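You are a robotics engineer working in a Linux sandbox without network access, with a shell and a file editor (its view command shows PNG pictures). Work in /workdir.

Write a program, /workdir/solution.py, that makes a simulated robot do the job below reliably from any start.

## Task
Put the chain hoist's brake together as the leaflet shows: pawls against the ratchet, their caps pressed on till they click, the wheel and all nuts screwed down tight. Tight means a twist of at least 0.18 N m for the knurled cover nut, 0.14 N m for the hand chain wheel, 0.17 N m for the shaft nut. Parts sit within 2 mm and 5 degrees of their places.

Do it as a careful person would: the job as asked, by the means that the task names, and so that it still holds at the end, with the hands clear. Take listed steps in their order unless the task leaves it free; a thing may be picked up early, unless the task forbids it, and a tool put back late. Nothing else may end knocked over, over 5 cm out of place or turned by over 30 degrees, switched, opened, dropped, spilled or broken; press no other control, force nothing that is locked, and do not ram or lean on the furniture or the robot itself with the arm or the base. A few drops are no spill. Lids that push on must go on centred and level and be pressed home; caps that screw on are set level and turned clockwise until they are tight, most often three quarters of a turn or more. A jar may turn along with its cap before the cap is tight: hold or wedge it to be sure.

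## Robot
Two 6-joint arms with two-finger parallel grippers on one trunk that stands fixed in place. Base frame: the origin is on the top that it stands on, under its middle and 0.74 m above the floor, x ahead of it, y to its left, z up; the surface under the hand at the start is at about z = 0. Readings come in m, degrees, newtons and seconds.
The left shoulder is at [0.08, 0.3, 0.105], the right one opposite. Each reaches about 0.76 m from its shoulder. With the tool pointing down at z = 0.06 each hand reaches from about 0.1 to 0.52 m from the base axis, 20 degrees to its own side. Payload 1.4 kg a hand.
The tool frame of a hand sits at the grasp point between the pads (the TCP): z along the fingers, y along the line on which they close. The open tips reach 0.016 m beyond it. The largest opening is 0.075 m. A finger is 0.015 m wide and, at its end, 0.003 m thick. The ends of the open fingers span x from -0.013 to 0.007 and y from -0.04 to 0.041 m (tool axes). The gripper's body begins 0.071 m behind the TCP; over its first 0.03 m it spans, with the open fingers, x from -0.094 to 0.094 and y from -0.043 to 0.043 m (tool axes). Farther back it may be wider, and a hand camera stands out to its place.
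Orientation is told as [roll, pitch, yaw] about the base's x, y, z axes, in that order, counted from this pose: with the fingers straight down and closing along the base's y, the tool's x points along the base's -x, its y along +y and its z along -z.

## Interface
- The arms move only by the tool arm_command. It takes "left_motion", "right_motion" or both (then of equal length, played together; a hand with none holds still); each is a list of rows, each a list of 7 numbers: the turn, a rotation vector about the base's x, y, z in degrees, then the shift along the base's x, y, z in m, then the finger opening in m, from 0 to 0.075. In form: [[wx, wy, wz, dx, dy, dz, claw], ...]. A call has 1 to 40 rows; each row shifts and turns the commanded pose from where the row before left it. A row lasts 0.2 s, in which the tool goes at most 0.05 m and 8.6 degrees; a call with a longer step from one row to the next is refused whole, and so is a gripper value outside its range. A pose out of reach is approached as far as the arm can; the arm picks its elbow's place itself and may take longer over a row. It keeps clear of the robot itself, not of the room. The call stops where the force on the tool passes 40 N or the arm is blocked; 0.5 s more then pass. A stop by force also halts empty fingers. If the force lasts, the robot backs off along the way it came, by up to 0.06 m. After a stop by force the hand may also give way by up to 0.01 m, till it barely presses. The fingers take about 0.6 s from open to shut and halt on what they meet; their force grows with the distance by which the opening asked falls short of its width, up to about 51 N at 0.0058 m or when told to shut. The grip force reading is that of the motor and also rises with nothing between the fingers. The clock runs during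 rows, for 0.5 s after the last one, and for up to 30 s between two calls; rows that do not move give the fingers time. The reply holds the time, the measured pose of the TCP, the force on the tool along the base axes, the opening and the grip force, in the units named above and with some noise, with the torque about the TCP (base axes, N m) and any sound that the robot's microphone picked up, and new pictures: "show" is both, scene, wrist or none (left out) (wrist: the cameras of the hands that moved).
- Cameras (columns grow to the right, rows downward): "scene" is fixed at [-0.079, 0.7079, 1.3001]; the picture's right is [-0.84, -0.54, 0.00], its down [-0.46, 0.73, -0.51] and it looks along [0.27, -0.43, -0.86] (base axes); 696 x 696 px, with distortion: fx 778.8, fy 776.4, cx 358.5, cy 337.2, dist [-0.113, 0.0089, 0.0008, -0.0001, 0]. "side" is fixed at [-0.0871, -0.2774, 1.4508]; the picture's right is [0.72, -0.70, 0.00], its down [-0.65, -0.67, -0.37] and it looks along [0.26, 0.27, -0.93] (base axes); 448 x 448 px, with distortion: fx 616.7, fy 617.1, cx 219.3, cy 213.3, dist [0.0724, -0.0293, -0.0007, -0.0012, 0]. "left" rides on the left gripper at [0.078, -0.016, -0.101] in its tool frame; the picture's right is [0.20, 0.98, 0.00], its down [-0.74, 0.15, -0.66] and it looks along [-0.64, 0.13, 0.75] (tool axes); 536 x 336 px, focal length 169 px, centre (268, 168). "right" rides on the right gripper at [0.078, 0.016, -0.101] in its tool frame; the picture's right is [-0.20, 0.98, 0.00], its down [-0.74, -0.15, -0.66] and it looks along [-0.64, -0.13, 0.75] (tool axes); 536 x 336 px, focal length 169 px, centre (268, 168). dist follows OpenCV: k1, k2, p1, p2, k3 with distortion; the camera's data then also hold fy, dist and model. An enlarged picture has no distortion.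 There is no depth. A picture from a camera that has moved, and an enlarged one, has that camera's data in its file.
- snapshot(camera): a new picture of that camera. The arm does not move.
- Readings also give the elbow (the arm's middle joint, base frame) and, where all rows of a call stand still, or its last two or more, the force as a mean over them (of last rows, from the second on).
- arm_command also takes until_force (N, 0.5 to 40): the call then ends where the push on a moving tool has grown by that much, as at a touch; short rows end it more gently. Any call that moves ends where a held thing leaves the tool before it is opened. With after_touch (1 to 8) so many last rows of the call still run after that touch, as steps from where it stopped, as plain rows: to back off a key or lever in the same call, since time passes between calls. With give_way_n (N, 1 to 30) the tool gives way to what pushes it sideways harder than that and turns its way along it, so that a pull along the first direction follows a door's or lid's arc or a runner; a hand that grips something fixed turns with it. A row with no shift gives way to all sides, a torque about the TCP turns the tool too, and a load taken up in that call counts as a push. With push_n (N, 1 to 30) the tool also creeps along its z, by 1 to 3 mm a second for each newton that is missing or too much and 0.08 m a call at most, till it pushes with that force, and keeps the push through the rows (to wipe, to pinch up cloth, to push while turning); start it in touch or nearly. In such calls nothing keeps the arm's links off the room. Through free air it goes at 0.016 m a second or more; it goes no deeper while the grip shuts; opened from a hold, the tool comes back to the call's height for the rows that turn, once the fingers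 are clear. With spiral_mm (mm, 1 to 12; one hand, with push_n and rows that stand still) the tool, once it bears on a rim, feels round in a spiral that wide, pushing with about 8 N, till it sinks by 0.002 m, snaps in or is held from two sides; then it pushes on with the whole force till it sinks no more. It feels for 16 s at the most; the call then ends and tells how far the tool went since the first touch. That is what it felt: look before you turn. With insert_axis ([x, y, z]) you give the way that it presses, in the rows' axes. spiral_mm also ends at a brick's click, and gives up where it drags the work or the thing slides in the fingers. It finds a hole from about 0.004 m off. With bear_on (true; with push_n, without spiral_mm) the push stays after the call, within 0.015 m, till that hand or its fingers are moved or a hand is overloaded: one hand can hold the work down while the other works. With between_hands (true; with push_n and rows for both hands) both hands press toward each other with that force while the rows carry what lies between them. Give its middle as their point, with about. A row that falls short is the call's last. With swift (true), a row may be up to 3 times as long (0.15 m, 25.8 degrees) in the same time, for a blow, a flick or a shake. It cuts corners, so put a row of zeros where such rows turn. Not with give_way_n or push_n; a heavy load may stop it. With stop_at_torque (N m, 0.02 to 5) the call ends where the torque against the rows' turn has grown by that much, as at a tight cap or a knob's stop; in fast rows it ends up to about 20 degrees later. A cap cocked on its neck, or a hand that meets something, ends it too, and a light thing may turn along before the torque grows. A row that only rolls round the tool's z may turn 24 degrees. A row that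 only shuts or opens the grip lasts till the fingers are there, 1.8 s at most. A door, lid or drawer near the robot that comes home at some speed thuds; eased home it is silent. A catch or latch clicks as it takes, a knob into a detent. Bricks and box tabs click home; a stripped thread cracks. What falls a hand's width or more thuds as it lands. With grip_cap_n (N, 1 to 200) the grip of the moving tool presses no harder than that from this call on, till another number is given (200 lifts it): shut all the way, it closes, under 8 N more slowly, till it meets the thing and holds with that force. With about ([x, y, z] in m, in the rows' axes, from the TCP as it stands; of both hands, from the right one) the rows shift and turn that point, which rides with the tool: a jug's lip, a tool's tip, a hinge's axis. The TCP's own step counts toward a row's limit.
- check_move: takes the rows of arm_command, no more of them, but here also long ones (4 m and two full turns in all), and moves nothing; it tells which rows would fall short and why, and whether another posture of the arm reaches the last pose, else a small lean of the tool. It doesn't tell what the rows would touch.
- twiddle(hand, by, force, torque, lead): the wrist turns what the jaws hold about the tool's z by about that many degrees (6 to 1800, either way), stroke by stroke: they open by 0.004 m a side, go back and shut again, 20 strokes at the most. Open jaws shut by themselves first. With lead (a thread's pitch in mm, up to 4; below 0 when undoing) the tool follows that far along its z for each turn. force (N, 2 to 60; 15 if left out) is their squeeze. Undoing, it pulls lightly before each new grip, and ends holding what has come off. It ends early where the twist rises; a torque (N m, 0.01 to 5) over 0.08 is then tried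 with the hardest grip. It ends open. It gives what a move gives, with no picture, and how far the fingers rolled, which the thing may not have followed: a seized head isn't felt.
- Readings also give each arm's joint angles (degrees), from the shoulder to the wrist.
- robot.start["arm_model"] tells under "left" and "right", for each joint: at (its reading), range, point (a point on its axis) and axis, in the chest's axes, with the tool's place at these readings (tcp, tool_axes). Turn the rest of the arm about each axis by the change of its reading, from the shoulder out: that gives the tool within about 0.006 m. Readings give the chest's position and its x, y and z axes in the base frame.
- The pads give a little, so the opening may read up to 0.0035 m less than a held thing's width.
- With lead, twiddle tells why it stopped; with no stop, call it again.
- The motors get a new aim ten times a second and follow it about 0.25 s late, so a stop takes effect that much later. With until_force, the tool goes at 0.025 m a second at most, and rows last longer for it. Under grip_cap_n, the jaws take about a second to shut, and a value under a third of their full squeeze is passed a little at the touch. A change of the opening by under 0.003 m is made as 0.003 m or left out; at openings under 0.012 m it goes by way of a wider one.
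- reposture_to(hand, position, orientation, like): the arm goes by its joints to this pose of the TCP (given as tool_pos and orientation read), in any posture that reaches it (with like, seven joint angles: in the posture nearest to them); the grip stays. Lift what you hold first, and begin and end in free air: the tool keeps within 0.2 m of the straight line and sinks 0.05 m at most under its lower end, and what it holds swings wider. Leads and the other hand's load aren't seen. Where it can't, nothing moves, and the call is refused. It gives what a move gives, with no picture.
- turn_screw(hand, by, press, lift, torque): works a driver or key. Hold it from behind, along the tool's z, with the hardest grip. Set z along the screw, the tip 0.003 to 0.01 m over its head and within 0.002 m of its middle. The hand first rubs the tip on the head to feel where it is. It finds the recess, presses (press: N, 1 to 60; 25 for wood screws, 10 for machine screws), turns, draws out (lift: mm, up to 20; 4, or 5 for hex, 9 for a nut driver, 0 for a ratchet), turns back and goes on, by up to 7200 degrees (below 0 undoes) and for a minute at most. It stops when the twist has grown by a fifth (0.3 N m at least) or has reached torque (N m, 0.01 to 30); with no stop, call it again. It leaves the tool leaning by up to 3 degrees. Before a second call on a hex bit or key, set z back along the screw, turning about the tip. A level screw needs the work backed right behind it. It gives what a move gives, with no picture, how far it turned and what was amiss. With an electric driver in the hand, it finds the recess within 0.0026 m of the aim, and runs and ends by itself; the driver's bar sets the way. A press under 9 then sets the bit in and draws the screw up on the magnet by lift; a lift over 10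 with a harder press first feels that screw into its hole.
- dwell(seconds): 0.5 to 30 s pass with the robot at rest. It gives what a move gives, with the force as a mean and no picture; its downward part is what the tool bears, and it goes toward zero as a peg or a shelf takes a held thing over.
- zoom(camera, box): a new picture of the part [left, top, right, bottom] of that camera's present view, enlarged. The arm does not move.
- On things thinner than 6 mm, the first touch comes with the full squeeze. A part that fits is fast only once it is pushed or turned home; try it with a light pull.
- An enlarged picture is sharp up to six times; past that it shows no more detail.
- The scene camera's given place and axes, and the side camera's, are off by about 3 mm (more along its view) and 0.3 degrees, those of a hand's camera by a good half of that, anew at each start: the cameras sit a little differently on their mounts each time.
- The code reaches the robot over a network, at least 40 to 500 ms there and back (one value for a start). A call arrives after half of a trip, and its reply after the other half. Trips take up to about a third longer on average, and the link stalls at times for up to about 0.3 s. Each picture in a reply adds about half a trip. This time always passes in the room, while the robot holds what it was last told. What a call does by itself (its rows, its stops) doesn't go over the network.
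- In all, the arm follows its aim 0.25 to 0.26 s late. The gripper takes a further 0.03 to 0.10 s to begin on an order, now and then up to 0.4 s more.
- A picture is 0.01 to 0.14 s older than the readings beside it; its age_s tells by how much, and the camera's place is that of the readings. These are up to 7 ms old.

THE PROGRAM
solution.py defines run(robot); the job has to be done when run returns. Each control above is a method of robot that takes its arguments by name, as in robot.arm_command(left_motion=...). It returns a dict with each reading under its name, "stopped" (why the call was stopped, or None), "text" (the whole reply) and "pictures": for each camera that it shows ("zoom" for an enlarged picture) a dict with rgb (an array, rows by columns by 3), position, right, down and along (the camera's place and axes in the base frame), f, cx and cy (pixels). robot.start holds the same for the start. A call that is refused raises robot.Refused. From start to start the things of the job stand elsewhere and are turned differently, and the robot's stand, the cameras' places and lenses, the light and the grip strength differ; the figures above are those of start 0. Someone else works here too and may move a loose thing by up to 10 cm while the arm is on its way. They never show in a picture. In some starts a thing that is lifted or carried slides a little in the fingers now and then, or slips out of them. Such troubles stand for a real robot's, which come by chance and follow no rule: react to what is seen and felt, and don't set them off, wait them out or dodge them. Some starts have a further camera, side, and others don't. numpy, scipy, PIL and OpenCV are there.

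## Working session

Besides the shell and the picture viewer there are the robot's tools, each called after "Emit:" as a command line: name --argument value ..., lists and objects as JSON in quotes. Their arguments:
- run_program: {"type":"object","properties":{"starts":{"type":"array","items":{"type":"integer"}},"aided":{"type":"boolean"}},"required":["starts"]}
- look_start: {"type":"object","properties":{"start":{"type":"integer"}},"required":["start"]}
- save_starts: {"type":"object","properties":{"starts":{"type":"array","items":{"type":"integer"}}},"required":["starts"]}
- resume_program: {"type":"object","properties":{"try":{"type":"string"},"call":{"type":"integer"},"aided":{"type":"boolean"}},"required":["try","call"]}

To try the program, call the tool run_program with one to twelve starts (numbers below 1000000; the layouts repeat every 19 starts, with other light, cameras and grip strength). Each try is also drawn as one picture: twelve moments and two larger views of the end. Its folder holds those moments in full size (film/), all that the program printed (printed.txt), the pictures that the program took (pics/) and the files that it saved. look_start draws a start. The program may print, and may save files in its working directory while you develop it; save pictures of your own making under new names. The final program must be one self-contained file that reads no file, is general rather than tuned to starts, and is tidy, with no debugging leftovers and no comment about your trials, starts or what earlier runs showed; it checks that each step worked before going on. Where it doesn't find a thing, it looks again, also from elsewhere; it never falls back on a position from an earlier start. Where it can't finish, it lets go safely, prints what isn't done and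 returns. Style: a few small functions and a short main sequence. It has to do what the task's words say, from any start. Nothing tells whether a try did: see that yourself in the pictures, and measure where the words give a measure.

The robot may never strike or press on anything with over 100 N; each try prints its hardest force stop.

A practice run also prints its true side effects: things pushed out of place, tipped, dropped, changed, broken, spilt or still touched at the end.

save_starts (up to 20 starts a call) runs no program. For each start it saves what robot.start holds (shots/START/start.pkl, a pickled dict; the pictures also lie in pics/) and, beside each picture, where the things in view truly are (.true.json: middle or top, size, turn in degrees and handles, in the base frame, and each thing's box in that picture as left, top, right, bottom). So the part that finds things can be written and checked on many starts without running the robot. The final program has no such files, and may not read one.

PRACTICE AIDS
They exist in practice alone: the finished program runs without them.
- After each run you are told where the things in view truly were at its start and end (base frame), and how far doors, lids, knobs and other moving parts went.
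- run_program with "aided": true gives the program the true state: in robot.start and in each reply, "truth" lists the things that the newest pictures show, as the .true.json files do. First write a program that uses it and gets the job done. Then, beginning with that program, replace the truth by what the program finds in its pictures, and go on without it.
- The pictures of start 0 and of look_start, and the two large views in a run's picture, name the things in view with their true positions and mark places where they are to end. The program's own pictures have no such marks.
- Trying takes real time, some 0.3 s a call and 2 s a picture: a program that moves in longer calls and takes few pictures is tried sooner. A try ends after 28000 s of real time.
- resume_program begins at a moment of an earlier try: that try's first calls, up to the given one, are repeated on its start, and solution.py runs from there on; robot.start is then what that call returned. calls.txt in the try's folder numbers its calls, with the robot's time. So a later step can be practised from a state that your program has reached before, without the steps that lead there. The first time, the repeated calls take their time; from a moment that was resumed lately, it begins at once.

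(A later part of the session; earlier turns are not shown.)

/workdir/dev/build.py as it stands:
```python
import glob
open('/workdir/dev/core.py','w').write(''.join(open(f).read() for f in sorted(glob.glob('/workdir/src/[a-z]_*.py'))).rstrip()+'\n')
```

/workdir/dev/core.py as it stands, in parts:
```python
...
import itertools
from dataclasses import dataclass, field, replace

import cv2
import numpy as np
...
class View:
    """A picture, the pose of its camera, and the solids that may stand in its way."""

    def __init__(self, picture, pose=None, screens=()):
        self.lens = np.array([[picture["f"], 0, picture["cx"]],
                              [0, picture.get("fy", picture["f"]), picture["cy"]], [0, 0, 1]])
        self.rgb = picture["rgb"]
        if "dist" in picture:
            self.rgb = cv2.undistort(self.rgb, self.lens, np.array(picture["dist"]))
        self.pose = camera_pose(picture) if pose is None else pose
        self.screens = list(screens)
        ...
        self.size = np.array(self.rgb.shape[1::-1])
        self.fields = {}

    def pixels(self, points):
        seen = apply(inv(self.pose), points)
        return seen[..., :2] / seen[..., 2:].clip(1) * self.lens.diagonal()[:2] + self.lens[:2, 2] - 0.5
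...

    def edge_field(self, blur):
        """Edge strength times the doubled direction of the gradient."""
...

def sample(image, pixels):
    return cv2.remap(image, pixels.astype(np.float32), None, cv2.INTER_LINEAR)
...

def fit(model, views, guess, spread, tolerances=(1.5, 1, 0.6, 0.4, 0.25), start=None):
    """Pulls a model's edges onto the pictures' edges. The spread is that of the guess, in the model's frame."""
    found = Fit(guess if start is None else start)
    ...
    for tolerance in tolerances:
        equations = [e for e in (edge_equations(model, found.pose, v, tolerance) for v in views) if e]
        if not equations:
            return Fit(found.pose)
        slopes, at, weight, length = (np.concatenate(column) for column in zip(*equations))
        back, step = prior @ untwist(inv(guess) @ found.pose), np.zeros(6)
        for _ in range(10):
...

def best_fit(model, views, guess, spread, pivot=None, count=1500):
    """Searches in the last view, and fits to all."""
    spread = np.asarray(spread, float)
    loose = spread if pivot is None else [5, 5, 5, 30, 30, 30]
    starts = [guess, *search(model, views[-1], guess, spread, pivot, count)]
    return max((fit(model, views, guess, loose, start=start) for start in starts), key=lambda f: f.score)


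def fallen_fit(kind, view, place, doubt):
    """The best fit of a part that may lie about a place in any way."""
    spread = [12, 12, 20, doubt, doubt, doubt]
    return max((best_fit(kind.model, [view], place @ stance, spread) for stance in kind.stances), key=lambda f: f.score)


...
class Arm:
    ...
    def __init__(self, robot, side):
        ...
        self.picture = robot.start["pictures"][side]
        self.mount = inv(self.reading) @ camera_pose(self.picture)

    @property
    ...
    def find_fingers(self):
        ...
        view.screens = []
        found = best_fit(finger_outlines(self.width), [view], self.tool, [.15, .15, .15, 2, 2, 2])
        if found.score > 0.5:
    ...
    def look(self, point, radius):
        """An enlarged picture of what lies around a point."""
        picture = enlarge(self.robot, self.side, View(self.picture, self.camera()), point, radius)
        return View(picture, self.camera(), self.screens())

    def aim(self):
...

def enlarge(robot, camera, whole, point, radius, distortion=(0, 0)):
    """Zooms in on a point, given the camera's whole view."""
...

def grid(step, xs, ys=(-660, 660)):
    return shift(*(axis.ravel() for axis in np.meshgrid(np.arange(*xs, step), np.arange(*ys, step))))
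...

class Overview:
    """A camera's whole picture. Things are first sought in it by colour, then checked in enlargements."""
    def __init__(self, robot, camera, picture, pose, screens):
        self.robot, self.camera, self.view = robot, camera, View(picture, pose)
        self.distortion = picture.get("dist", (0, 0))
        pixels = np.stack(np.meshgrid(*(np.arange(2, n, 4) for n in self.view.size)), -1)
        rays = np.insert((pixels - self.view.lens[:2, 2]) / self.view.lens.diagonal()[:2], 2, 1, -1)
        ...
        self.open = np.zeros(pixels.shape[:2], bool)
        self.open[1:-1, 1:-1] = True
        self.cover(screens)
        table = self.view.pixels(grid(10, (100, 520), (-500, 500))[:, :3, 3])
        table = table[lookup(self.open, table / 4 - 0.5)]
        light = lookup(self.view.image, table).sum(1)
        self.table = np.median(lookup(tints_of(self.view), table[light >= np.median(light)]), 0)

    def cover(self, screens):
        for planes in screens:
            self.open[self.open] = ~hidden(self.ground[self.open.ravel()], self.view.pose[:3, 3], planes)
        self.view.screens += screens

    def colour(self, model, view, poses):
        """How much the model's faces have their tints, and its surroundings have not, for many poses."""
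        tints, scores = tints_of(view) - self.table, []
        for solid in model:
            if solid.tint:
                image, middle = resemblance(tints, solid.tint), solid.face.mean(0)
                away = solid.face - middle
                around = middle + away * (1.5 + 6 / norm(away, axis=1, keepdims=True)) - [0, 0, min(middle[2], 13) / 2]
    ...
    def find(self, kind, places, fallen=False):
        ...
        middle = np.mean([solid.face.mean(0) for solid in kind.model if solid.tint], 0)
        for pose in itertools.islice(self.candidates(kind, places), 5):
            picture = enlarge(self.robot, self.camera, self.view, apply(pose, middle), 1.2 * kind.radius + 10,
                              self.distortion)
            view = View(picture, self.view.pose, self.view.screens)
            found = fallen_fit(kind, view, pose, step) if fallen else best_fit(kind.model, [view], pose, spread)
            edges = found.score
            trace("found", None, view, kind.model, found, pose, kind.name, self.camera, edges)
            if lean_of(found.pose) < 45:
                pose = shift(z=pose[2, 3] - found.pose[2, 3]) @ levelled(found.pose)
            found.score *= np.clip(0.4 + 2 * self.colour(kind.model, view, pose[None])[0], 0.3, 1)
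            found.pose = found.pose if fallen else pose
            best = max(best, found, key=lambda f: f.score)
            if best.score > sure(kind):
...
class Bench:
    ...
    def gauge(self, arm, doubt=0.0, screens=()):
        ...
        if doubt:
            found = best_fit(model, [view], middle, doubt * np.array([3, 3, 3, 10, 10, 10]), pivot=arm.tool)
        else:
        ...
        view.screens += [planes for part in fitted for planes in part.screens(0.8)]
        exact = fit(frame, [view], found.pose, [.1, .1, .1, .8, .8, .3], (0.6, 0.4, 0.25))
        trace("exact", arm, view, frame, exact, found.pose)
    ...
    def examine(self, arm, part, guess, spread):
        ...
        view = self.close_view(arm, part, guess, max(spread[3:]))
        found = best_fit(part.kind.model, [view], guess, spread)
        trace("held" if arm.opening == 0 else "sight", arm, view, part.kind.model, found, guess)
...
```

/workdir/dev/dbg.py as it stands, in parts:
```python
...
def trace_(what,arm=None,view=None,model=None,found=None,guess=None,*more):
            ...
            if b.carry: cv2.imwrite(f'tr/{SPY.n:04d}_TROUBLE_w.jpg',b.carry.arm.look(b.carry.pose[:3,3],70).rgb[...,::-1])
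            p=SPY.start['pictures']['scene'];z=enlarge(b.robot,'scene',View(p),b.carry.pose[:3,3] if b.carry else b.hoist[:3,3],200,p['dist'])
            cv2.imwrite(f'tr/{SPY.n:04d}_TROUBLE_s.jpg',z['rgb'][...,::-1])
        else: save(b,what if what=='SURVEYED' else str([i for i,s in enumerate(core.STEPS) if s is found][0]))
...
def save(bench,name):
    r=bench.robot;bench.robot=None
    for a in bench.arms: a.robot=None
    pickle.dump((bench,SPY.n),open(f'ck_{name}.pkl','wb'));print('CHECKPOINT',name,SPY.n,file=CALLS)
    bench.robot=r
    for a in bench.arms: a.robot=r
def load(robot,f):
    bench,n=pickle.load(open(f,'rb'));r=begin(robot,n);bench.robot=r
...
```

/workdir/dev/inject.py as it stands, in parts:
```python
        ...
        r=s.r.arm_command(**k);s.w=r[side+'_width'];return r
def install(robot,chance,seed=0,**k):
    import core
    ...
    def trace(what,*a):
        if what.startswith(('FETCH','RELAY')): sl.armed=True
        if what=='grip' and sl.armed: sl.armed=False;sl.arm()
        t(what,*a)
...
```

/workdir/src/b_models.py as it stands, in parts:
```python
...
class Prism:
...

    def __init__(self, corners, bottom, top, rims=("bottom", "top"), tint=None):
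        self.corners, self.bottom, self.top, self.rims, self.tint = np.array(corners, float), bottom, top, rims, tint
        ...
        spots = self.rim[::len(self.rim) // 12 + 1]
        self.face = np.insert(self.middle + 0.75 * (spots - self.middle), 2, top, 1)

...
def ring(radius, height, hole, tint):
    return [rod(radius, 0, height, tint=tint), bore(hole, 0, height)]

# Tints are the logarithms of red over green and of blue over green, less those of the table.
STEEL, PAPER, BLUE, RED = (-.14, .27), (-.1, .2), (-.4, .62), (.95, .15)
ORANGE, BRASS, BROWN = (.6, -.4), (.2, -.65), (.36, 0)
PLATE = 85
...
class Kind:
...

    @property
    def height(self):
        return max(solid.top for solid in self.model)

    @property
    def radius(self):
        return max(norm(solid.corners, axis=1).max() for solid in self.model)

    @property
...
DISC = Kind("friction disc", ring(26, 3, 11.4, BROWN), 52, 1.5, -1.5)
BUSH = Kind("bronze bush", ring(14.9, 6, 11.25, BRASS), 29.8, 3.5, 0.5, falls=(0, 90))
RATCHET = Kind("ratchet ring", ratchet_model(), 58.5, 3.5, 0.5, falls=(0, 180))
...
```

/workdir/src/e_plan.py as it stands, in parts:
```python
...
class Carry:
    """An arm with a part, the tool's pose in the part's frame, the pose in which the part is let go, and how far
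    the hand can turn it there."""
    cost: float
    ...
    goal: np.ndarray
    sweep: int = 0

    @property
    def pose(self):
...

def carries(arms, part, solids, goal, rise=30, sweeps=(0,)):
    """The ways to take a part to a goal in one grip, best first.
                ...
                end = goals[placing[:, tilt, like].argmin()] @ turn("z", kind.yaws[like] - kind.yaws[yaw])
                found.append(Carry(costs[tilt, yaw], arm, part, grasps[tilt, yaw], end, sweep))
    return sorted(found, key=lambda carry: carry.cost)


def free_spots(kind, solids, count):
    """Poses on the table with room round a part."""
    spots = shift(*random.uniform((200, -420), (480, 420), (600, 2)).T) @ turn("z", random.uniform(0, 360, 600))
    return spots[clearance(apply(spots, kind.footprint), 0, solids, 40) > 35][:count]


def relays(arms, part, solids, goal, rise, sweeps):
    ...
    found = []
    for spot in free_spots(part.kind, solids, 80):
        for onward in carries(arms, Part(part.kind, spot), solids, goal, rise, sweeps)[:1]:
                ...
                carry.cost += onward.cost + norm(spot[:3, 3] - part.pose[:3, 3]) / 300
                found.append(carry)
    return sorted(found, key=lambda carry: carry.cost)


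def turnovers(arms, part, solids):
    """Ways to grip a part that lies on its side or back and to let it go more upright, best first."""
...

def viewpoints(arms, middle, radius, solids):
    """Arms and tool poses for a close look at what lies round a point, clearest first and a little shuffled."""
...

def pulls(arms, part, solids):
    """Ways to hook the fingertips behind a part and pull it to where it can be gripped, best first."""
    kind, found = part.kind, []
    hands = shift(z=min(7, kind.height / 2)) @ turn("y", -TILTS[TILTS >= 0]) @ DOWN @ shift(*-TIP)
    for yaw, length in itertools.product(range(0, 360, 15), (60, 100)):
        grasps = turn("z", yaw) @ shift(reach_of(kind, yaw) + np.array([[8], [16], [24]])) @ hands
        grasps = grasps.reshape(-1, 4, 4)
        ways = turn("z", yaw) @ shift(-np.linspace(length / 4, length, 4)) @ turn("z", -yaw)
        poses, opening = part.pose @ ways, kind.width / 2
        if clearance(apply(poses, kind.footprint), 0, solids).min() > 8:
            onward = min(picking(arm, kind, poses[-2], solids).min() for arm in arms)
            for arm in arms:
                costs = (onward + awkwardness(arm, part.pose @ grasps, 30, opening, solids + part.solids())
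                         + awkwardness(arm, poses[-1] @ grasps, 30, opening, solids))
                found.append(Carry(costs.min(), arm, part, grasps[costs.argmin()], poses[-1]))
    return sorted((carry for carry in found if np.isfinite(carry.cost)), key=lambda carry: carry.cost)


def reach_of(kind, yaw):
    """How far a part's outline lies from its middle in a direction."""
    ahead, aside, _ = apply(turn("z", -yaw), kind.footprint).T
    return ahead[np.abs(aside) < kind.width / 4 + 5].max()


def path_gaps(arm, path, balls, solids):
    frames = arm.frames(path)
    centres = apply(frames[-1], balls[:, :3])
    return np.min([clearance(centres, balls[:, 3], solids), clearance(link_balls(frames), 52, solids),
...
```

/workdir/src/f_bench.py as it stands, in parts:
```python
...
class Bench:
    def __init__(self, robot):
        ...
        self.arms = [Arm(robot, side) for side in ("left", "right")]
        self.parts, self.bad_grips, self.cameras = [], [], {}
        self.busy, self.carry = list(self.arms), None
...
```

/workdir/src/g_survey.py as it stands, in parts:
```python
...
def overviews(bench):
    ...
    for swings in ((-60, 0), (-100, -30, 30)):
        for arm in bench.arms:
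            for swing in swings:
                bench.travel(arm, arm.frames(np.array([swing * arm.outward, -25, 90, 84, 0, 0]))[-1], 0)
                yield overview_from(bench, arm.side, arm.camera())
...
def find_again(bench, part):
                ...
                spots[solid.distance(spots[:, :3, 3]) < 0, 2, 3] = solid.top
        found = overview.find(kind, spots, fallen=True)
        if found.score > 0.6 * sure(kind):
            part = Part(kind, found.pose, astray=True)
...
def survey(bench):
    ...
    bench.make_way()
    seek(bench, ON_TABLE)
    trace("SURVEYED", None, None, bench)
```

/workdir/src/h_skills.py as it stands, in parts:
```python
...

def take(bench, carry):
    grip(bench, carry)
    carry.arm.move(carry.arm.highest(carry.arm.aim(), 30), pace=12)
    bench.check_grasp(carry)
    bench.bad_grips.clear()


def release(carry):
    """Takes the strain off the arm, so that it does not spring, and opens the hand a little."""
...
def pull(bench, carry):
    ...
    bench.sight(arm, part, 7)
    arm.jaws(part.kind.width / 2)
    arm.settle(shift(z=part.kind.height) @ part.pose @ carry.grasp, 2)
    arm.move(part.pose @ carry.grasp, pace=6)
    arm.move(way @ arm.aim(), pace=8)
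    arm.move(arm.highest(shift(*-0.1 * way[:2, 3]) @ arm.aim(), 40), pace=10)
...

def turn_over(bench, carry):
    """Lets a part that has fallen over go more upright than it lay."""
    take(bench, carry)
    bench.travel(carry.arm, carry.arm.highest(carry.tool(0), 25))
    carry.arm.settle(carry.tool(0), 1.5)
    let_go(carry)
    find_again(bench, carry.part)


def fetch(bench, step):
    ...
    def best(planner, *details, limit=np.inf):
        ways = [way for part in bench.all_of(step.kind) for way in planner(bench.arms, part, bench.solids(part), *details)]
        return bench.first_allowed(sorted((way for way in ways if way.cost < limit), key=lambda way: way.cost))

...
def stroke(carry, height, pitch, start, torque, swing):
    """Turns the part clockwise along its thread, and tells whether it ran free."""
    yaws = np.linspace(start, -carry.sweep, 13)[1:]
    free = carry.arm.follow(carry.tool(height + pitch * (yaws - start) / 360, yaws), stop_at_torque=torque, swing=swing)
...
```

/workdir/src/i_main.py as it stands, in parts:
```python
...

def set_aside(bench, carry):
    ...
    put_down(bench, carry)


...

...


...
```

View /tmp/a.png

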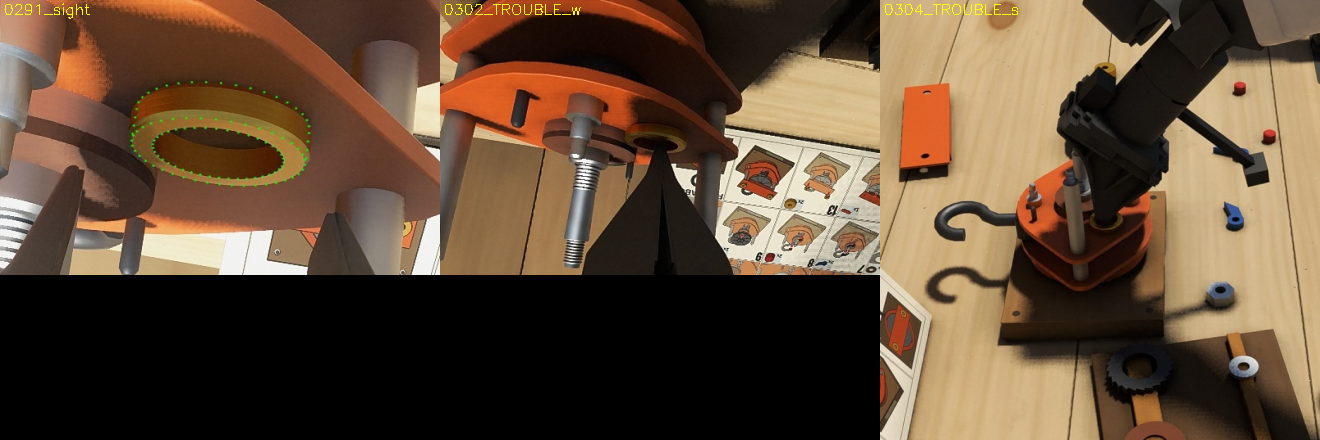

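```bash
cd /workdir; cp -r src /tmp/src_039; cp dev/core.py /tmp/core_039.py; cat > /tmp/e.py <<'E'
import sys; sys.path.insert(0,'/workdir/dev'); from sub import sub
sub('b_models.py',
'''    def __init__(self, corners, bottom, top, rims=("bottom", "top"), tint=None):''',
'''    def __init__(self, corners, bottom, top, rims=("bottom", "top"), tint=None, inset=0.25):''',
'''self.middle + 0.75 * (spots - self.middle), 2, top, 1)''','''spots + inset * (self.middle - spots), 2, top, 1)''',
'''    return [rod(radius, 0, height, tint=tint), bore(hole, 0, height)]''',
'''    return [rod(radius, 0, height, tint=tint, inset=(1 - hole / radius) / 2), bore(hole, 0, height)]''',
'''(-.14, .27), (-.1, .2), (-.4, .62)''','''(-.11, .25), (-.1, .2), (-.4, .62)''',
'''(.6, -.4), (.2, -.65), (.36, 0)''','''(.6, -.4), (.25, -.78), (.34, .02)''',
'''29.8, 3.5, 0.5, falls=(0, 90))''','''29.8, 3.5, 0.5)''',
'''    @property
    def turns(self):''','''    @property
    def body(self):
        """Points inside it, and their tint."""
        solid = next(solid for solid in self.model if solid.tint)
        return solid.face - [0, 0, min(4, (solid.top - solid.bottom) / 2)], solid.tint

    @property
    def turns(self):''')
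sub('c_vision.py',
'''    """A picture, the pose of its camera, and the solids that may stand in its way."""

    def __init__(self, picture, pose=None, screens=()):''',
'''    """A picture, the pose of its camera, the solids that may stand in its way, and the tint it gives the table."""

    def __init__(self, picture, pose=None, screens=(), table=None):''',
'''        self.rgb = picture["rgb"]
        if "dist" in picture:
            self.rgb = cv2.undistort(self.rgb, self.lens, np.array(picture["dist"]))
''','''        self.distortion = np.array(picture.get("dist", np.zeros(5)))
        self.rgb = cv2.undistort(picture["rgb"], self.lens, self.distortion) if "dist" in picture else picture["rgb"]
''',
'''        self.fields = {}

''','''        self.fields = {}
        self.table = self.table_tint() if table is None else table

''',
'''    def edge_field(self, blur):''','''    def table_tint(self):
        points = grid(10, (100, 520), (-500, 500))[:, :3, 3]
        pixels = self.pixels(points[unscreened(points, self)])
        colours = lookup(self.image, pixels[self.shows(pixels)])
        return np.median(tint_of(colours[colours.sum(1) >= np.median(colours.sum(1))]), 0)

    def resemblance(self, tint):
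        """How much each pixel has a tint."""
        if tint not in self.fields:
            off = norm(tint_of(self.image) - self.table - tint, axis=2)
            self.fields[tint] = np.exp(-0.5 * (off / (0.11 + 0.17 * norm(tint))) ** 2)
        return self.fields[tint]

    def edge_field(self, blur):''',
'''def sample(image, pixels):''','''def enlarge(robot, camera, whole, point, radius):
    """Zooms in on a point, given the camera's whole view."""
    focus, centre = whole.lens.diagonal()[:2], whole.lens[:2, 2]
    offset = (whole.pixels(point) - centre) / focus
    offset *= 1 + whole.distortion[0] * (offset @ offset) + whole.distortion[1] * (offset @ offset) ** 2
    half = whole.size / 2 * np.clip(2 * radius * whole.scale(shift(*point)) / whole.size[1], 1 / 6, 1)
    middle = np.clip(offset * focus + centre, half, whole.size - half)
    box = [int(round(side)) for side in (*middle - half, *middle + half)]
    return View(robot.zoom(camera=camera, box=box)["pictures"]["zoom"], whole.pose, whole.screens, whole.table)


def grid(step, xs, ys=(-660, 660)):
    return shift(*(axis.ravel() for axis in np.meshgrid(np.arange(*xs, step), np.arange(*ys, step))))


def tint_of(colours):
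    logs = np.log(colours + 8)
    return logs[..., ::2] - logs[..., 1:2]


def lookup(image, pixels):
    columns, rows = np.moveaxis(np.round(pixels).astype(int), -1, 0)
    return image[rows.clip(0, image.shape[0] - 1), columns.clip(0, image.shape[1] - 1)]


def sample(image, pixels):''',
'''def fallen_fit(kind, view, place, doubt):
    """The best fit of a part that may lie about a place in any way."""
    spread = [12, 12, 20, doubt, doubt, doubt]
    return max((best_fit(kind.model, [view], place @ stance, spread) for stance in kind.stances), key=lambda f: f.score)
''','''def part_fit(kind, view, guess, spread):
    """The best fit of a part near a guess. It counts less where the picture lacks the part's tint."""
    found, (points, tint) = best_fit(kind.model, view, guess, spread), kind.body
    points = apply(found.pose, points)
    pixels = view.pixels(points)
    match = lookup(view.resemblance(tint), pixels[view.shows(pixels) & unscreened(points, view)])
    found.score *= min(1, 0.45 + 2.75 * (match.sum() + 0.1) / (len(match) + 0.5))
    return found


def fallen_fit(kind, view, place, doubt):
    """The best fit of a part that may lie about a place in any way."""
    spread = [12, 12, 20, doubt, doubt, doubt]
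    return max((part_fit(kind, view, place @ stance, spread) for stance in kind.stances), key=lambda f: f.score)
''',
'''def fit(model, views, guess, spread, tolerances=(1.5, 1, 0.6, 0.4, 0.25), start=None):
    """Pulls a model's edges onto the pictures' edges.''','''def fit(model, view, guess, spread, tolerances=(1.5, 1, 0.6, 0.4, 0.25), start=None):
    """Pulls a model's edges onto the picture's edges.''',
'''        equations = [e for e in (edge_equations(model, found.pose, v, tolerance) for v in views) if e]
        if not equations:
            return Fit(found.pose)
        slopes, at, weight, length = (np.concatenate(column) for column in zip(*equations))
''','''        equations = edge_equations(model, found.pose, view, tolerance)
        if not equations:
            return Fit(found.pose)
        slopes, at, weight, length = equations
''',
'''def best_fit(model, views, guess, spread, pivot=None, count=1500):
    """Searches in the last view, and fits to all."""
''','''def best_fit(model, view, guess, spread, pivot=None):
''',
'''*search(model, views[-1], guess, spread, pivot, count)]
    return max((fit(model, views, guess''','''*search(model, view, guess, spread, pivot)]
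    return max((fit(model, view, guess''')
s=open('/workdir/src/d_arm.py').read();i=s.index('def enlarge(');open('/workdir/src/d_arm.py','w').write(s[:i])
sub('d_arm.py',
'''        self.mount = inv(self.reading) @ camera_pose(self.picture)
''','''        self.mount, self.table = inv(self.reading) @ camera_pose(self.picture), View(self.picture).table
''',
'''[view], self.tool''','''view, self.tool''',
'''        picture = enlarge(self.robot, self.side, View(self.picture, self.camera()), point, radius)
        return View(picture, self.camera(), self.screens())
''','''        whole = View(self.picture, self.camera(), self.screens(), self.table)
        return enlarge(self.robot, self.side, whole, point, radius)
''')
s=open('/workdir/src/e_seek.py').read();i=s.index('def grid(');j=s.index('class Overview');open('/workdir/src/e_seek.py','w').write(s[:i]+s[j:])
sub('e_seek.py',
'''        self.robot, self.camera, self.view = robot, camera, View(picture, pose)
        self.distortion = picture.get("dist", (0, 0))
''','''        self.robot, self.camera, self.view = robot, camera, View(picture, pose, screens)
''',
'''        self.cover(screens)
        table = self.view.pixels(grid(10, (100, 520), (-500, 500))[:, :3, 3])
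        table = table[lookup(self.open, table / 4 - 0.5)]
        light = lookup(self.view.image, table).sum(1)
        self.table = np.median(lookup(tints_of(self.view), table[light >= np.median(light)]), 0)
''','''        self.cover(screens)
''',
'''self.view.pose[:3, 3], planes)
        self.view.screens += screens
''','''self.view.pose[:3, 3], planes)
        self.screens += screens

    def changes(self, earlier, kind, places):
        """The places at which a part could lie that was not in an earlier picture, or was covered in it."""
        ratio = np.log((self.view.image + 25) / (earlier.view.image + 25))
        changed = np.abs(ratio - np.median(ratio, (0, 1))).max(2) > 0.1
        pixels = self.view.pixels(apply(places, kind.body[0]))
        return places[(lookup(changed, pixels) | ~lookup(earlier.open, pixels / 4 - 0.5)).mean(1) > 0.4]
''',
'''        self.open[1:-1, 1:-1] = True
''','''        self.open[1:-1, 1:-1], self.screens = True, []
''',
'''        tints, scores = tints_of(view) - self.table, []''','''        scores = []''',
'''resemblance(tints, solid.tint), solid.face.mean(0)''','''view.resemblance(solid.tint), solid.face.mean(0)''',
'''        for pose in itertools.islice(self.candidates(kind, places), 5):
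            picture = enlarge(self.robot, self.camera, self.view, apply(pose, middle), 1.2 * kind.radius + 10,
                              self.distortion)
            view = View(picture, self.view.pose, self.view.screens)
            found = fallen_fit(kind, view, pose, step) if fallen else best_fit(kind.model, [view], pose, spread)
            edges = found.score
            trace("found", None, view, kind.model, found, pose, kind.name, self.camera, edges)
            if lean_of(found.pose) < 45:
                pose = shift(z=pose[2, 3] - found.pose[2, 3]) @ levelled(found.pose)
            found.score *= np.clip(0.4 + 2 * self.colour(kind.model, view, pose[None])[0], 0.3, 1)
            found.pose = found.pose if fallen else pose
''','''        for pose in itertools.islice(self.candidates(kind, places), 5 if len(places) else 0):
            view = enlarge(self.robot, self.camera, self.view, apply(pose, middle), 1.2 * kind.radius + 10)
            if fallen:
                found = fallen_fit(kind, view, pose, step)
            else:
                found = best_fit(kind.model, view, pose, spread)
                found.pose = shift(z=-found.pose[2, 3]) @ levelled(found.pose)
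                found.score *= np.clip(0.4 + 2 * self.colour(kind.model, view, found.pose[None])[0], 0.3, 1)
            trace("found", None, view, kind.model, found, pose, kind.name, self.camera)
''')
sub('e_seek.py','''self.open[1:-1, 1:-1], self.screens = True, []''','''self.open[1:-1, 1:-1] = True''','''        self.screens += screens
''','''        self.view.screens += screens
''','''View(picture, pose, screens)
''','''View(picture, pose)
''','''        self.cover(screens)
''','''        self.cover(screens)
        self.view.table = self.view.table_tint()
''')
sub('f_bench.py','best_fit(model, [view], middle','best_fit(model, view, middle','fit(model, [view], middle','fit(model, view, middle','fit(frame, [view]','fit(frame, view',
'best_fit(part.kind.model, [view], guess, spread)','part_fit(part.kind, view, guess, spread)')
E
python3 /tmp/e.py && python3 dev/build.py; grep -l "sv import\|import sv" dev/t*.py; cat dev/t20.py | cut -c1-200
```

```text
from ba2 import *
import glob
R='/workdir/runs/023_start0/tr/'
obs=load_obs([R+n+'.pkl' for n in ('0778_sight','0780_sight','0789_held','0792_held','0873_sight','0875_sight','0884_held','0887_held')])
build=lambda G,a:[rod(G['R'],G['zb'],13),rod(G['rc'],0,G['zb'],rims=['bottom']),bore(G['b'],13)]
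G=ba(build,dict(R=13.3,zb=3,rc=10,b=4.25),['zb','rc','b'],obs)
ims=[draw(o['views'][0][0],build(G,0),o['T'],1) for o in obs]
for o in obs: print(o['T'][:3,3]-o['T0'][:3,3],o['T'][:3,3])
obs=load_obs([R+n+'.pkl' for n in ('0749_sight','0751_sight','0756_held','0759_held','0768_held','0773_placed')])
build=lambda G,a:[Prism(rectangle(G['L'],G['W']),17-G['t'],17),Prism(rectangle(G['F'],G['W']),G['z'],17-G['t'],['bottom']),bore(G['b'],17,POST),bore(G['b'],17,-POST)]
G=ba(build,dict(L=88,W=27,t=2,F=60,z=0,b=4.6),['L','W','t','F','z','b'],obs)
ims+=[draw(o['views'][0][0],build(G,0),o['T'],1) for o in obs]
for o in obs: print(o['T'][:3,3]-o['T0'][:3,3],o['T'][:3,3])
sheet([ims[i] for i in (1,3,7,8,9,10,11,12,13)],3)
```

```bash
cd /workdir; cat > /tmp/e.py <<'E'
import sys; sys.path.insert(0,'/workdir/dev'); from sub import sub
sub('e_seek.py','''        self.view.table = self.view.table_tint()
''','')
sub('c_vision.py','''        self.table = self.table_tint() if table is None else table
''','''        if table is not None:
            self.table = table
''','''    def table_tint(self):
''','''    @cached_property
    def table(self):
''')
sub('a_geom.py','''from dataclasses import dataclass, field, replace
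''','''from dataclasses import dataclass, field, replace
from functools import cached_property
''')
E
python3 /tmp/e.py && python3 dev/build.py; mkdir -p /tmp/old; cp /tmp/core_039.py /tmp/old/core.py
cat > dev/t43.py <<'E'
import sys
if sys.argv[1]=='old':
    sys.path.insert(0,'/tmp/old');import core
sys.path.insert(0,'/workdir/dev')
import sv
from dbg import *
import collections
if sys.argv[1]!='old':
    V=View;sv.View=lambda p,pose=None,sc=():V(p,pose,sc,0)
tot=collections.Counter()
for s in sv.SS:
    O,tr=sv.overviews(s);line=[]
    for n,o in enumerate(O[:3]):
        parts=[]
        for kind in [HOIST,LEAFLET,REST]+ON_TABLE:
            if isinstance(kind,Fixture) and n: 
                parts+=[p for p in fixed if p.kind is kind or kind is REST and isinstance(p.kind,Kind)];o.cover(covers([p for p in parts]) if kind is REST else []);continue
            f=o.find(kind,places(kind,[p for p in parts if p.kind is kind]))
            if f.score>sure(kind):
                T=[t for t in tr if t['name']==kind.name];ok=not T or min(norm(truth_pose(t)[:2,3]-f.pose[:2,3]) for t in T)<(25 if n else 15)
                tot[n>0,ok]+=1
                if not ok: line.append(f'{n}FALSE {kind.name} {f.score:.2f}')
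                new=[Part(kind,f.pose)]+[Part(k,f.pose@p) for k,p in ON_REST if kind is REST];parts+=new;o.cover(covers(new))
            elif n==0: line.append(f'miss {kind.name} {f.score:.2f}')
            if kind is REST: fixed=list(parts)
    print(s,line,flush=True)
print(tot)
E
export OMP_NUM_THREADS=1; (timeout 560 python3 dev/t43.py old > /tmp/o1.txt 2>&1 &) ; timeout 560 python3 dev/t43.py new > /tmp/o2.txt 2>&1; sleep 5; cat /tmp/o1.txt /tmp/o2.txt | cut -c1-220
```

```text
0 []
1 ['0FALSE wheel guard 0.62', 'miss pawl cap 0.55', 'miss pawl cap 0.55', '0FALSE knurled cover nut 0.77', '0FALSE knurled cover nut 0.77']
2 ['miss knurled cover nut 0.28', 'miss knurled cover nut 0.27']
3 []
4 []
5 []
7 ['miss pawl 0.21', 'miss pawl cap 0.49', 'miss pawl cap 0.50', 'miss shaft nut 0.21']
10 []
11 ['miss shaft nut 0.18']
13 []
16 ['miss parts rest 0.12', 'miss pawl 0.31']
0 []
1 ['0FALSE wheel guard 0.62', '0FALSE pawl cap 0.55', 'miss pawl cap 0.51', '0FALSE knurled cover nut 0.77', '0FALSE knurled cover nut 0.77']
2 ['miss knurled cover nut 0.33', 'miss knurled cover nut 0.33', '2FALSE wheel guard 0.51']
3 []
4 []
5 []
7 ['miss pawl 0.12', 'miss pawl cap 0.50', 'miss pawl cap 0.50', 'miss shaft nut 0.21']
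10 []
11 ['miss shaft nut 0.24']
13 []
16 ['miss parts rest 0.11', 'miss pawl 0.31']
18 []
Counter({(False, True): 130, (True, np.True_): 108, (False, np.False_): 4, (True, np.False_): 1})
```

```bash
cd /workdir; cat /tmp/o1.txt | tail -3 | cut -c1-200; pgrep -af t43 | head; cat src/e_seek.py | head -40
```

```text
16 ['miss parts rest 0.12', 'miss pawl 0.31']
18 []
Counter({(False, True): 130, (True, np.True_): 104, (False, np.False_): 3})
# ---------------------------------------------------------------- seeking things in a whole picture

class Overview:
    """A camera's whole picture. Things are first sought in it by colour, then checked in enlargements."""

    def __init__(self, robot, camera, picture, pose, screens):
        self.robot, self.camera, self.view = robot, camera, View(picture, pose)
        pixels = np.stack(np.meshgrid(*(np.arange(2, n, 4) for n in self.view.size)), -1)
        rays = np.insert((pixels - self.view.lens[:2, 2]) / self.view.lens.diagonal()[:2], 2, 1, -1)
        rays = rays.reshape(-1, 3) @ self.view.pose[:3, :3].T
        self.ground = self.view.pose[:3, 3] + rays * self.view.pose[2, 3] / (-rays[:, 2:]).clip(0.1)
        self.open = np.zeros(pixels.shape[:2], bool)
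        self.open[1:-1, 1:-1] = True
        self.cover(screens)

    def cover(self, screens):
        for planes in screens:
            self.open[self.open] = ~hidden(self.ground[self.open.ravel()], self.view.pose[:3, 3], planes)
        self.view.screens += screens

    def changes(self, earlier, kind, places):
        """The places at which a part could lie that was not in an earlier picture, or was covered in it."""
        ratio = np.log((self.view.image + 25) / (earlier.view.image + 25))
        changed = np.abs(ratio - np.median(ratio, (0, 1))).max(2) > 0.1
        pixels = self.view.pixels(apply(places, kind.body[0]))
        return places[(lookup(changed, pixels) | ~lookup(earlier.open, pixels / 4 - 0.5)).mean(1) > 0.4]

    def colour(self, model, view, poses):
        """How much the model's faces have their tints, and its surroundings have not, for many poses."""
        scores = []
        for solid in model:
            if solid.tint:
                image, middle = view.resemblance(solid.tint), solid.face.mean(0)
                away = solid.face - middle
                around = middle + away * (1.5 + 6 / norm(away, axis=1, keepdims=True)) - [0, 0, min(middle[2], 13) / 2]
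                inner, outer = apply(poses, solid.face), apply(poses, around)
                seen = lookup(self.open, self.view.pixels(inner) / 4 - 0.5)
                scores.append((seen * lookup(image, view.pixels(inner))).sum(1) / (0.7 * seen.sum(1) + 0.3 * len(away))
                              - 0.6 * lookup(image, view.pixels(outer)).mean(1))
        return np.mean(scores, 0)
```

```bash
cd /workdir; cat > /tmp/e.py <<'E'
import sys; sys.path.insert(0,'/workdir/dev'); from sub import sub
s=open('/workdir/src/e_plan.py').read()
i=s.index('def turnovers(');j=s.index('def viewpoints(')
s=s[:i]+'''def landing(arm, kind, grasp, spots, solids):
    """The cost and the pose for letting a part go over one of the spots, as low and as upright as may be."""
    drops, ends = np.array([[1], [10], [20]]), turn("y", np.arange(-70, 56, 5)) @ DOWN @ inv(grasp)
    ends = ends[lean_of(ends).argsort()[:8]]
    goals = spots[:, None, None] @ shift(z=drops - kind.lowest(ends)) @ ends
    falls_back = lean_of(ends) > (105 if 90 in kind.falls else 82)
    costs = awkwardness(arm, goals @ grasp, 25, kind.width + MARGIN, solids)
    costs += lean_of(ends) / 3 + 15 * falls_back + drops / 5
    return costs.min(), goals.reshape(-1, 4, 4)[costs.argmin()]


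def turnovers(arms, part, solids):
    """Ways to grip a part that leans or lies on its side or back and to let it go more upright, best first."""
    kind, place, found = part.kind, part.kind.place(part.pose), []
    if lean_of(part.pose) < 10:
        return found
    x, y, z = (part.pose @ turn("z", kind.yaws if kind.period else np.arange(0, 360, 10)))[:, :3, 1].T
    middle = (inv(place) @ part.pose @ shift(z=kind.height / 2))[2, 3]
    yaws = np.unique(np.degrees(np.arctan2(-x, y))[np.abs(z) < np.abs(z).min() + 0.15].round(-1))
    tools = place @ grasp_poses(replace(kind, yaws=yaws, level=middle + 2, tips=max(1, middle - 5), offsets=0))
    spots = free_spots(kind, solids, place, 30)
    for arm in arms:
        taking = awkwardness(arm, tools, 30, min(OPEN, kind.width + 2 * MARGIN), solids)
        for tilt, yaw in [(t, k) for t, row in enumerate(taking) for k in row.argsort()[:2] if np.isfinite(row[k])]:
            grasp = inv(part.pose) @ tools[tilt, yaw]
            cost, goal = landing(arm, kind, grasp, spots, solids)
            found.append(Carry(taking[tilt, yaw] + cost, arm, part, grasp, goal))
    return best_first(found)


'''+s[j:]
i=s.index('def pulls(');j=s.index('def path_gaps(')
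s=s[:i]+'''def pulls(arms, part, solids):
    """Ways to pull a part to where it can be gripped, with the fingertips behind it or in its hole, best first."""
    kind, place, found = part.kind, part.kind.place(part.pose), []
    points = kind.bounds(part.pose)
    points[:, 2] = points[:, 2].clip(place[2, 3] + 3)
    room = min(8, clearance(points[None], 0, solids)[0] - 1)
    hands = shift(z=min(7, kind.height / 2)) @ turn("y", -TILTS[TILTS >= 0]) @ DOWN @ shift(*-TIP)
    for yaw, length in itertools.product(range(0, 360, 15), (60, 100)):
        ways = turn("z", yaw) @ shift(-np.linspace(length / 4, length, 4)) @ turn("z", -yaw)
        if clearance(apply(ways, points), 0, solids).min() < room:
            continue
        ahead, aside, _ = apply(inv(place @ turn("z", yaw)), points).T
        behind = ahead[np.abs(aside) < kind.width / 4 + 5].max() + np.array([[8], [16], [24]])
        hooks = [(place @ turn("z", yaw) @ shift(behind) @ hands, kind.width / 2, solids + part.solids())]
        if kind.hole > 10:
            inside = shift(*(part.pose - place)[:3, 3]) @ place @ turn("z", np.arange(0, 360, 30)[:, None])
            hooks.append((inside @ shift(6) @ hands, 0, solids))
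        onward = min(picking(arm, kind, ways[-2] @ levelled(part.pose), solids).min() for arm in arms)
        for arm, (tools, opening, near) in itertools.product(arms, hooks):
            tools = tools.reshape(-1, 4, 4)
            costs = awkwardness(arm, tools, 30, opening, near) + awkwardness(arm, ways[-1] @ tools, 30, opening, solids)
            found.append(Carry(onward + costs.min(), arm, part, inv(part.pose) @ tools[costs.argmin()],
                               ways[-1] @ part.pose, opening=opening))
    return best_first(found)


'''+s[j:]
open('/workdir/src/e_plan.py','w').write(s)
sub('e_plan.py','''def free_spots(kind, solids, count):
    """Poses on the table with room round a part."""
    spots = shift(*random.uniform((200, -420), (480, 420), (600, 2)).T) @ turn("z", random.uniform(0, 360, 600))
    return spots[clearance(apply(spots, kind.footprint), 0, solids, 40) > 35][:count]
''','''def free_spots(kind, solids, near, count):
    """Poses on the table with room round a part, most of them near a given pose."""
    spots = shift(*random.uniform((200, -420), (480, 420), (600, 2)).T) @ turn("z", random.uniform(0, 360, 600))
    spots = spots[clearance(apply(spots, kind.footprint), 0, solids, 40) > 35]
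    return spots[np.argsort(norm(spots[:, :2, 3] - near[:2, 3], axis=1) * random.random(len(spots)))[:count]]
''','free_spots(part.kind, solids, 80)','free_spots(part.kind, solids, goal, 80)',
'''carry.sweep, ''' if False else '''end, sweep))
    return sorted(found, key=lambda carry: carry.cost)''','''end, sweep))
    return best_first(found)''',
'''                found.append(carry)
    return sorted(found, key=lambda carry: carry.cost)''','''                found.append(carry)
    return best_first(found)''',
'''def carries(arms''','''def best_first(ways):
    return sorted((way for way in ways if np.isfinite(way.cost)), key=lambda way: way.cost)


def carries(arms''',
'''    """An arm with a part, the tool's pose in the part's frame, the pose in which the part is let go, and how far
    the hand can turn it there."""''','''    """An arm with a part, the tool's pose in the part's frame, the pose in which the part is let go, how far the
    hand can turn it there, and how far the fingers are apart if they only pull it."""''',
'''    sweep: int = 0
''','''    sweep: int = 0
    opening: float = 0
''')
sub('b_models.py','''    @property
    def round(self):''','''    @property
    def hole(self):
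        return max(solid.radius for solid in self.model if not solid.opaque)

    @property
    def round(self):''')
sub('f_bench.py','''self.parts, self.bad_grips, self.cameras = [], [], {}''','''self.parts, self.bad_grips, self.cameras, self.first_views = [], [], {}, {}''')
sub('g_survey.py','''        found = overview.find(kind, spots, fallen=True)
        if found.score > 0.6 * sure(kind):''','''        if overview.camera in bench.first_views:
            spots = overview.changes(bench.first_views[overview.camera], kind, spots)
        found = overview.find(kind, spots, fallen=True)
        if found.score > 0.65 * sure(kind):''',
'''    for arm in bench.arms:
        arm.find_fingers()
''','''    bench.parts = []
    for arm in bench.arms:
        arm.find_fingers()
''',
'''    seek(bench, ON_TABLE)
''','''    seek(bench, ON_TABLE)
    bench.make_way()
    for overview in fixed_overviews(bench):
        overview.cover(covers(part for part in bench.parts if isinstance(part.kind, Kind)))
        bench.first_views[overview.camera] = overview
''')
sub('h_skills.py','''    arm.jaws(part.kind.width / 2)
''','''    arm.jaws(carry.opening)
''','''def turn_over(bench, carry):
    """Lets a part that has fallen over go more upright than it lay."""
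    take(bench, carry)
    bench.travel(carry.arm, carry.arm.highest(carry.tool(0), 25))
    carry.arm.settle(carry.tool(0), 1.5)
    let_go(carry)
    find_again(bench, carry.part)
''','''def set_aside(bench, carry):
    """Lets a held part go close above a free place on the table."""
    kind, solids = carry.part.kind, bench.solids(carry.part)
    carry.goal = landing(carry.arm, kind, carry.grasp, free_spots(kind, solids, carry.pose, 60), solids)[1]
    bench.travel(carry.arm, carry.arm.highest(carry.tool(0), 25))
    carry.arm.settle(carry.tool(0), 1.5)
    let_go(carry)
''','''            turn_over(bench, carry)
''','''            take(bench, carry)
            set_aside(bench, carry)
            find_again(bench, carry.part)
''','''        return bench.first_allowed(sorted((way for way in ways if way.cost < limit), key=lambda way: way.cost))''',
'''        return bench.first_allowed(way for way in best_first(ways) if way.cost < limit)''',
'''    bench.bad_grips.clear()
    raise Trouble(f"there is no way to grip the {step.kind.name}")''','''    bench.bad_grips.clear()
    for part in bench.all_of(step.kind):
        find_again(bench, part)
    raise Trouble(f"there is no way to grip the {step.kind.name}")''')
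s=open('/workdir/src/i_main.py').read()
i=s.index('def set_aside(');j=s.index('def empty_hand(');s=s[:i]+s[j:]
i=s.index('def recover(');j=s.index('def check_again(')
s=s[:i]+'''def recover(bench, step):
    """Finds the part again after a mishap, and gives it if it is on its pin."""
    carry, seat = bench.carry, step.goal(bench)[:2, 3]
    if carry is None:
        return None
    empty_hand(bench, step)
    if norm(carry.goal[:2, 3] - seat) < 1 and norm(carry.part.pose[:2, 3] - seat) < 45:
        for height, doubt in ((step.rest, 2), (step.clear / 2, step.clear / 3)):
            arm = bench.approach(carry.part, carry.goal @ shift(z=height))
            if bench.find_on_pin(arm, carry, height, [4, 4, 20, 1.5, 1.5, doubt]) is not None:
                return carry.part
    find_again(bench, carry.part)
    return None


def fit_part(bench, step):
    on_pin = recover(bench, step)
    if not bench.all_of(step.kind):
        bench.parts.append(Part(step.kind, bench.hoist))
        find_again(bench, bench.parts[-1])
    carry = grip_on_pin(bench, step, on_pin) if on_pin else fetch(bench, step)
    step.skill(bench, carry, step)
    check_seat(bench, carry, step, carry.arm)
    return carry


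def persist(tries, action, bench, *details):
    """Does something, and tries again after a mishap."""
    for left in reversed(range(tries)):
        try:
            return action(bench, *details)
        except (Trouble, bench.robot.Refused) as trouble:
            trace(f"TROUBLE {trouble}", None, None, bench, *details)
            if not left:
                raise
            print(f"Mishap: {trouble}.")


'''+s[j:]
open('/workdir/src/i_main.py','w').write(s)
sub('i_main.py','''        do(bench, step)


def clear''','''        persist(12, fit_part, bench, step)


def clear''','''        survey(bench)
''','''        persist(2, survey, bench)
''','done[step] = do(bench, step)','done[step] = persist(12, fit_part, bench, step)')
sub('../dev/dbg.py','''    r=bench.robot;bench.robot=None
''','''    r=bench.robot;bench.robot=None;fv=bench.first_views;bench.first_views={}
''','''    bench.robot=r
    for a in bench.arms: a.robot=r
def load''','''    bench.robot=r;bench.first_views=fv
    for a in bench.arms: a.robot=r
def load''',
'''z=enlarge(b.robot,'scene',View(p),b.carry.pose[:3,3] if b.carry else b.hoist[:3,3],200,p['dist'])
            cv2.imwrite(f'tr/{SPY.n:04d}_TROUBLE_s.jpg',z['rgb'][...,::-1])''',
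'''z=enlarge(b.robot,'scene',View(p),b.carry.pose[:3,3] if b.carry else b.hoist[:3,3],200)
            cv2.imwrite(f'tr/{SPY.n:04d}_TROUBLE_s.jpg',z.rgb[...,::-1])''',
'''        b=model
''','''        b=model
        if found is None and what!='SURVEYED': return log(what)
''')
sub('../dev/inject.py','''        if what.startswith(('FETCH','RELAY')): sl.armed=True
''','''        if what in ('DONE','SURVEYED'): sl.fresh=True
        if what.startswith(('FETCH','RELAY')) and sl.fresh: sl.fresh=False;sl.armed=only is None or any(what[6:].startswith(o+' left') or what[6:].startswith(o+' right') for o in only)
''','def install(robot,chance,seed=0,**k):','def install(robot,chance,seed=0,only=None,**k):')
E
python3 /tmp/e.py && python3 dev/build.py && cd dev && python3 -c "import core" && cat sub.py; cat t32.py | cut -c1-220
```

```text
def sub(f,*pairs):
    s=open('/workdir/src/'+f).read()
    for a,b in zip(pairs[::2],pairs[1::2]):
        assert s.count(a)==1,(f,a,s.count(a))
        s=s.replace(a,b)
    open('/workdir/src/'+f,'w').write(s)
from t27 import *
b=world(0);rg=np.random.default_rng(0)
for kind,fall in ((CAP,90),(CAP,180),(COVER_NUT,90),(COVER_NUT,180),(PAWL,180),(RATCHET,180),(SHAFT_NUT,90)):
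  st=[s for s in STEPS if s.kind is kind][0];out=[]
  for k in range(5):
    spot=free_spots(kind,b.solids(),1)[0];S=[s for s in kind.stances if abs(lean_of(s)-fall)<1];p=Part(kind,spot@S[0],astray=True);t=time.time()
    w=carries(b.arms,p,b.solids(),st.goal(b),st.rise,st.sweeps);o=f'C{w[0].cost:.0f}' if w else ''
    w=relays(b.arms,p,b.solids(),st.goal(b),st.rise,st.sweeps);o+=f'R{w[0].cost:.0f}' if w else ''
    w=turnovers(b.arms,p,b.solids());o+=f'T{w[0].cost:.0f}/{lean_of(w[0].goal):.0f}/d{kind.lowest(w[0].goal):.0f}' if w else '-'
    out.append(o)
  print(kind.name,fall,out,round(time.time()-t,1))
t=time.time();v=viewpoints(b.arms,np.array([407,50,100.]),10,b.solids());print(len(v),time.time()-t,v[0][1].round(1))
```

```bash
cd /workdir; cat > /tmp/e.py <<'E'
import sys; sys.path.insert(0,'/workdir/dev'); from sub import sub
sub('e_plan.py','inside @ shift(6) @ hands','inside @ shift(-3) @ hands')
sub('h_skills.py','''    arm.move(part.pose @ carry.grasp, pace=6)
''','''    arm.move(shift(z=-1) @ part.pose @ carry.grasp, pace=6)
''')
E
python3 /tmp/e.py && python3 dev/build.py; cat dev/t27.py | cut -c1-200 | head -20; cat > dev/t44.py <<'E'
from t27 import *
b=world(0);rg=np.random.default_rng(0)
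H=b.hoist
cases=[(BUSH,H@shift(-91,20)),(DISC,H@shift(-102,-40)),(DISC,H@shift(-45,80,23)),(DISC,H@shift(-88,0,12)@turn('y',25)),(BUSH,H@shift(-24,34,85)),(RATCHET,H@shift(0,131)),(CAP,H@shift(-83,30)),(PAWL,H@shift(-85,30)),(WASHER,H@shift(-55,70,23)),(PAWL,H@shift(-95,30,8)@turn('y',180)),(HUB,H@shift(-102,30))]
for kind,pose in cases:
    st=[s for s in STEPS if s.kind is kind][0];p=Part(kind,pose,astray=True);t=time.time();o=''
    for name,f,a in (('C',carries,(st.goal(b),st.rise,st.sweeps)),('R',relays,(st.goal(b),st.rise,st.sweeps)),('T',turnovers,()),('P',pulls,())):
        w=f(b.arms,p,b.solids(),*a);o+=f' {name}{w[0].cost:.0f}'+(f'/{w[0].opening:.0f}' if name=='P' else '') if w else ' -'
    print(kind.name,(inv(H)@pose)[:3,3],o,round(time.time()-t,1))
E
cd dev; OMP_NUM_THREADS=1 python3 t44.py
```

```text
from dbg import *
from t21 import ck
import json,glob
def world(s):
    b=Bench(Rb(s));T=start_truth(s);b.parts=[Part(HOIST,hoist_pose(s%19))]+[Part(KINDS[t['name']],truth_pose(t)) for t in T if t['name'] in KINDS and KINDS[t['name']] in ON_TABLE]
    r=[t for t in T if 'parts rest' in t['name']]
    if r: R=truth_pose(r[0]);b.parts+=[Part(REST,R)]+[Part(k,R@p) for k,p in ON_REST]
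    for a in b.arms: a.errors[11]=-12
    return b
def errs():
    E=[]
    for f in glob.glob('/workdir/runs/03*/ck_SURVEYED.pkl'):
        try: b,n=pickle.load(open(f,'rb'));E.append([a.errors for a in b.arms])
        except Exception as e: pass
    return E
def plan(b,full=False):
    out=[]
    for st in STEPS:
        goal,rise,sweep=st.goal(b),st.rise,st.sweeps;P=b.all_of(st.kind)
        if not P: out.append(st.kind.name+':unknown');continue
bronze bush [-91.  20.   0.]  C3 R4 - P2/0 6.9
friction disc [-102.  -40.    0.]  C2 R3 - P2/0 7.0
friction disc [-45.  80.  23.]  C3 R5 - P3/0 6.3
friction disc [-88.   0.  12.]  - - T4 P2/0 6.8
bronze bush [-24.  34.  85.]  C3 R5 - P2/0 5.0
ratchet ring [  0. 131.   0.]  C3 R4 - P2/0 3.4
pawl cap [-83.  30.   0.]  - - - - 6.8
pawl [-85.  30.   0.]  - - - - 2.2
check washer [-55.  70.  23.]  C3 R5 - - 5.6
pawl [-95.  30.   8.]  - - T50 P3/9 1.9
brake hub [-102.   30.    0.]  C2 R3 - P2/11 5.3
```

```bash
cd /workdir; cat > /tmp/e.py <<'E'
import sys; sys.path.insert(0,'/workdir/dev'); from sub import sub
sub('e_plan.py','''    hands = shift(z=min(7, kind.height / 2)) @ turn("y", -TILTS[TILTS >= 0]) @ DOWN @ shift(*-TIP)
''','''    hands = (turn("x", [[0], [-25], [25]]) @ turn("y", np.arange(-40, 1, 10))).reshape(-1, 4, 4)
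    hands = shift(z=min(7, kind.height / 2)) @ hands @ DOWN @ shift(*-TIP)
''')
E
python3 /tmp/e.py && python3 dev/build.py; cd dev; OMP_NUM_THREADS=1 python3 t44.py; cd ..; cat > solution.py <<'E'
import sys; sys.path.insert(0,'/workdir/dev')
import dbg, core, inject
def run(robot):
    core.run(inject.install(robot,0.5,dbg.start_no()))
E
```

```text
bronze bush [-91.  20.   0.]  C3 R4 - P2/0 6.7
friction disc [-102.  -40.    0.]  C2 R3 - P2/0 6.6
friction disc [-45.  80.  23.]  C3 R5 - P2/26 5.9
friction disc [-88.   0.  12.]  - - T4 P2/0 6.2
bronze bush [-24.  34.  85.]  C3 R5 - P2/0 4.6
ratchet ring [  0. 131.   0.]  C3 R4 - P2/0 3.1
pawl cap [-83.  30.   0.]  - - - P4/7 6.3
pawl [-85.  30.   0.]  - - - P6/9 2.1
check washer [-55.  70.  23.]  C3 R5 - P3/13 5.4
pawl [-95.  30.   8.]  - - T50 P2/9 1.8
brake hub [-102.   30.    0.]  C2 R3 - P2/11 5.0
```

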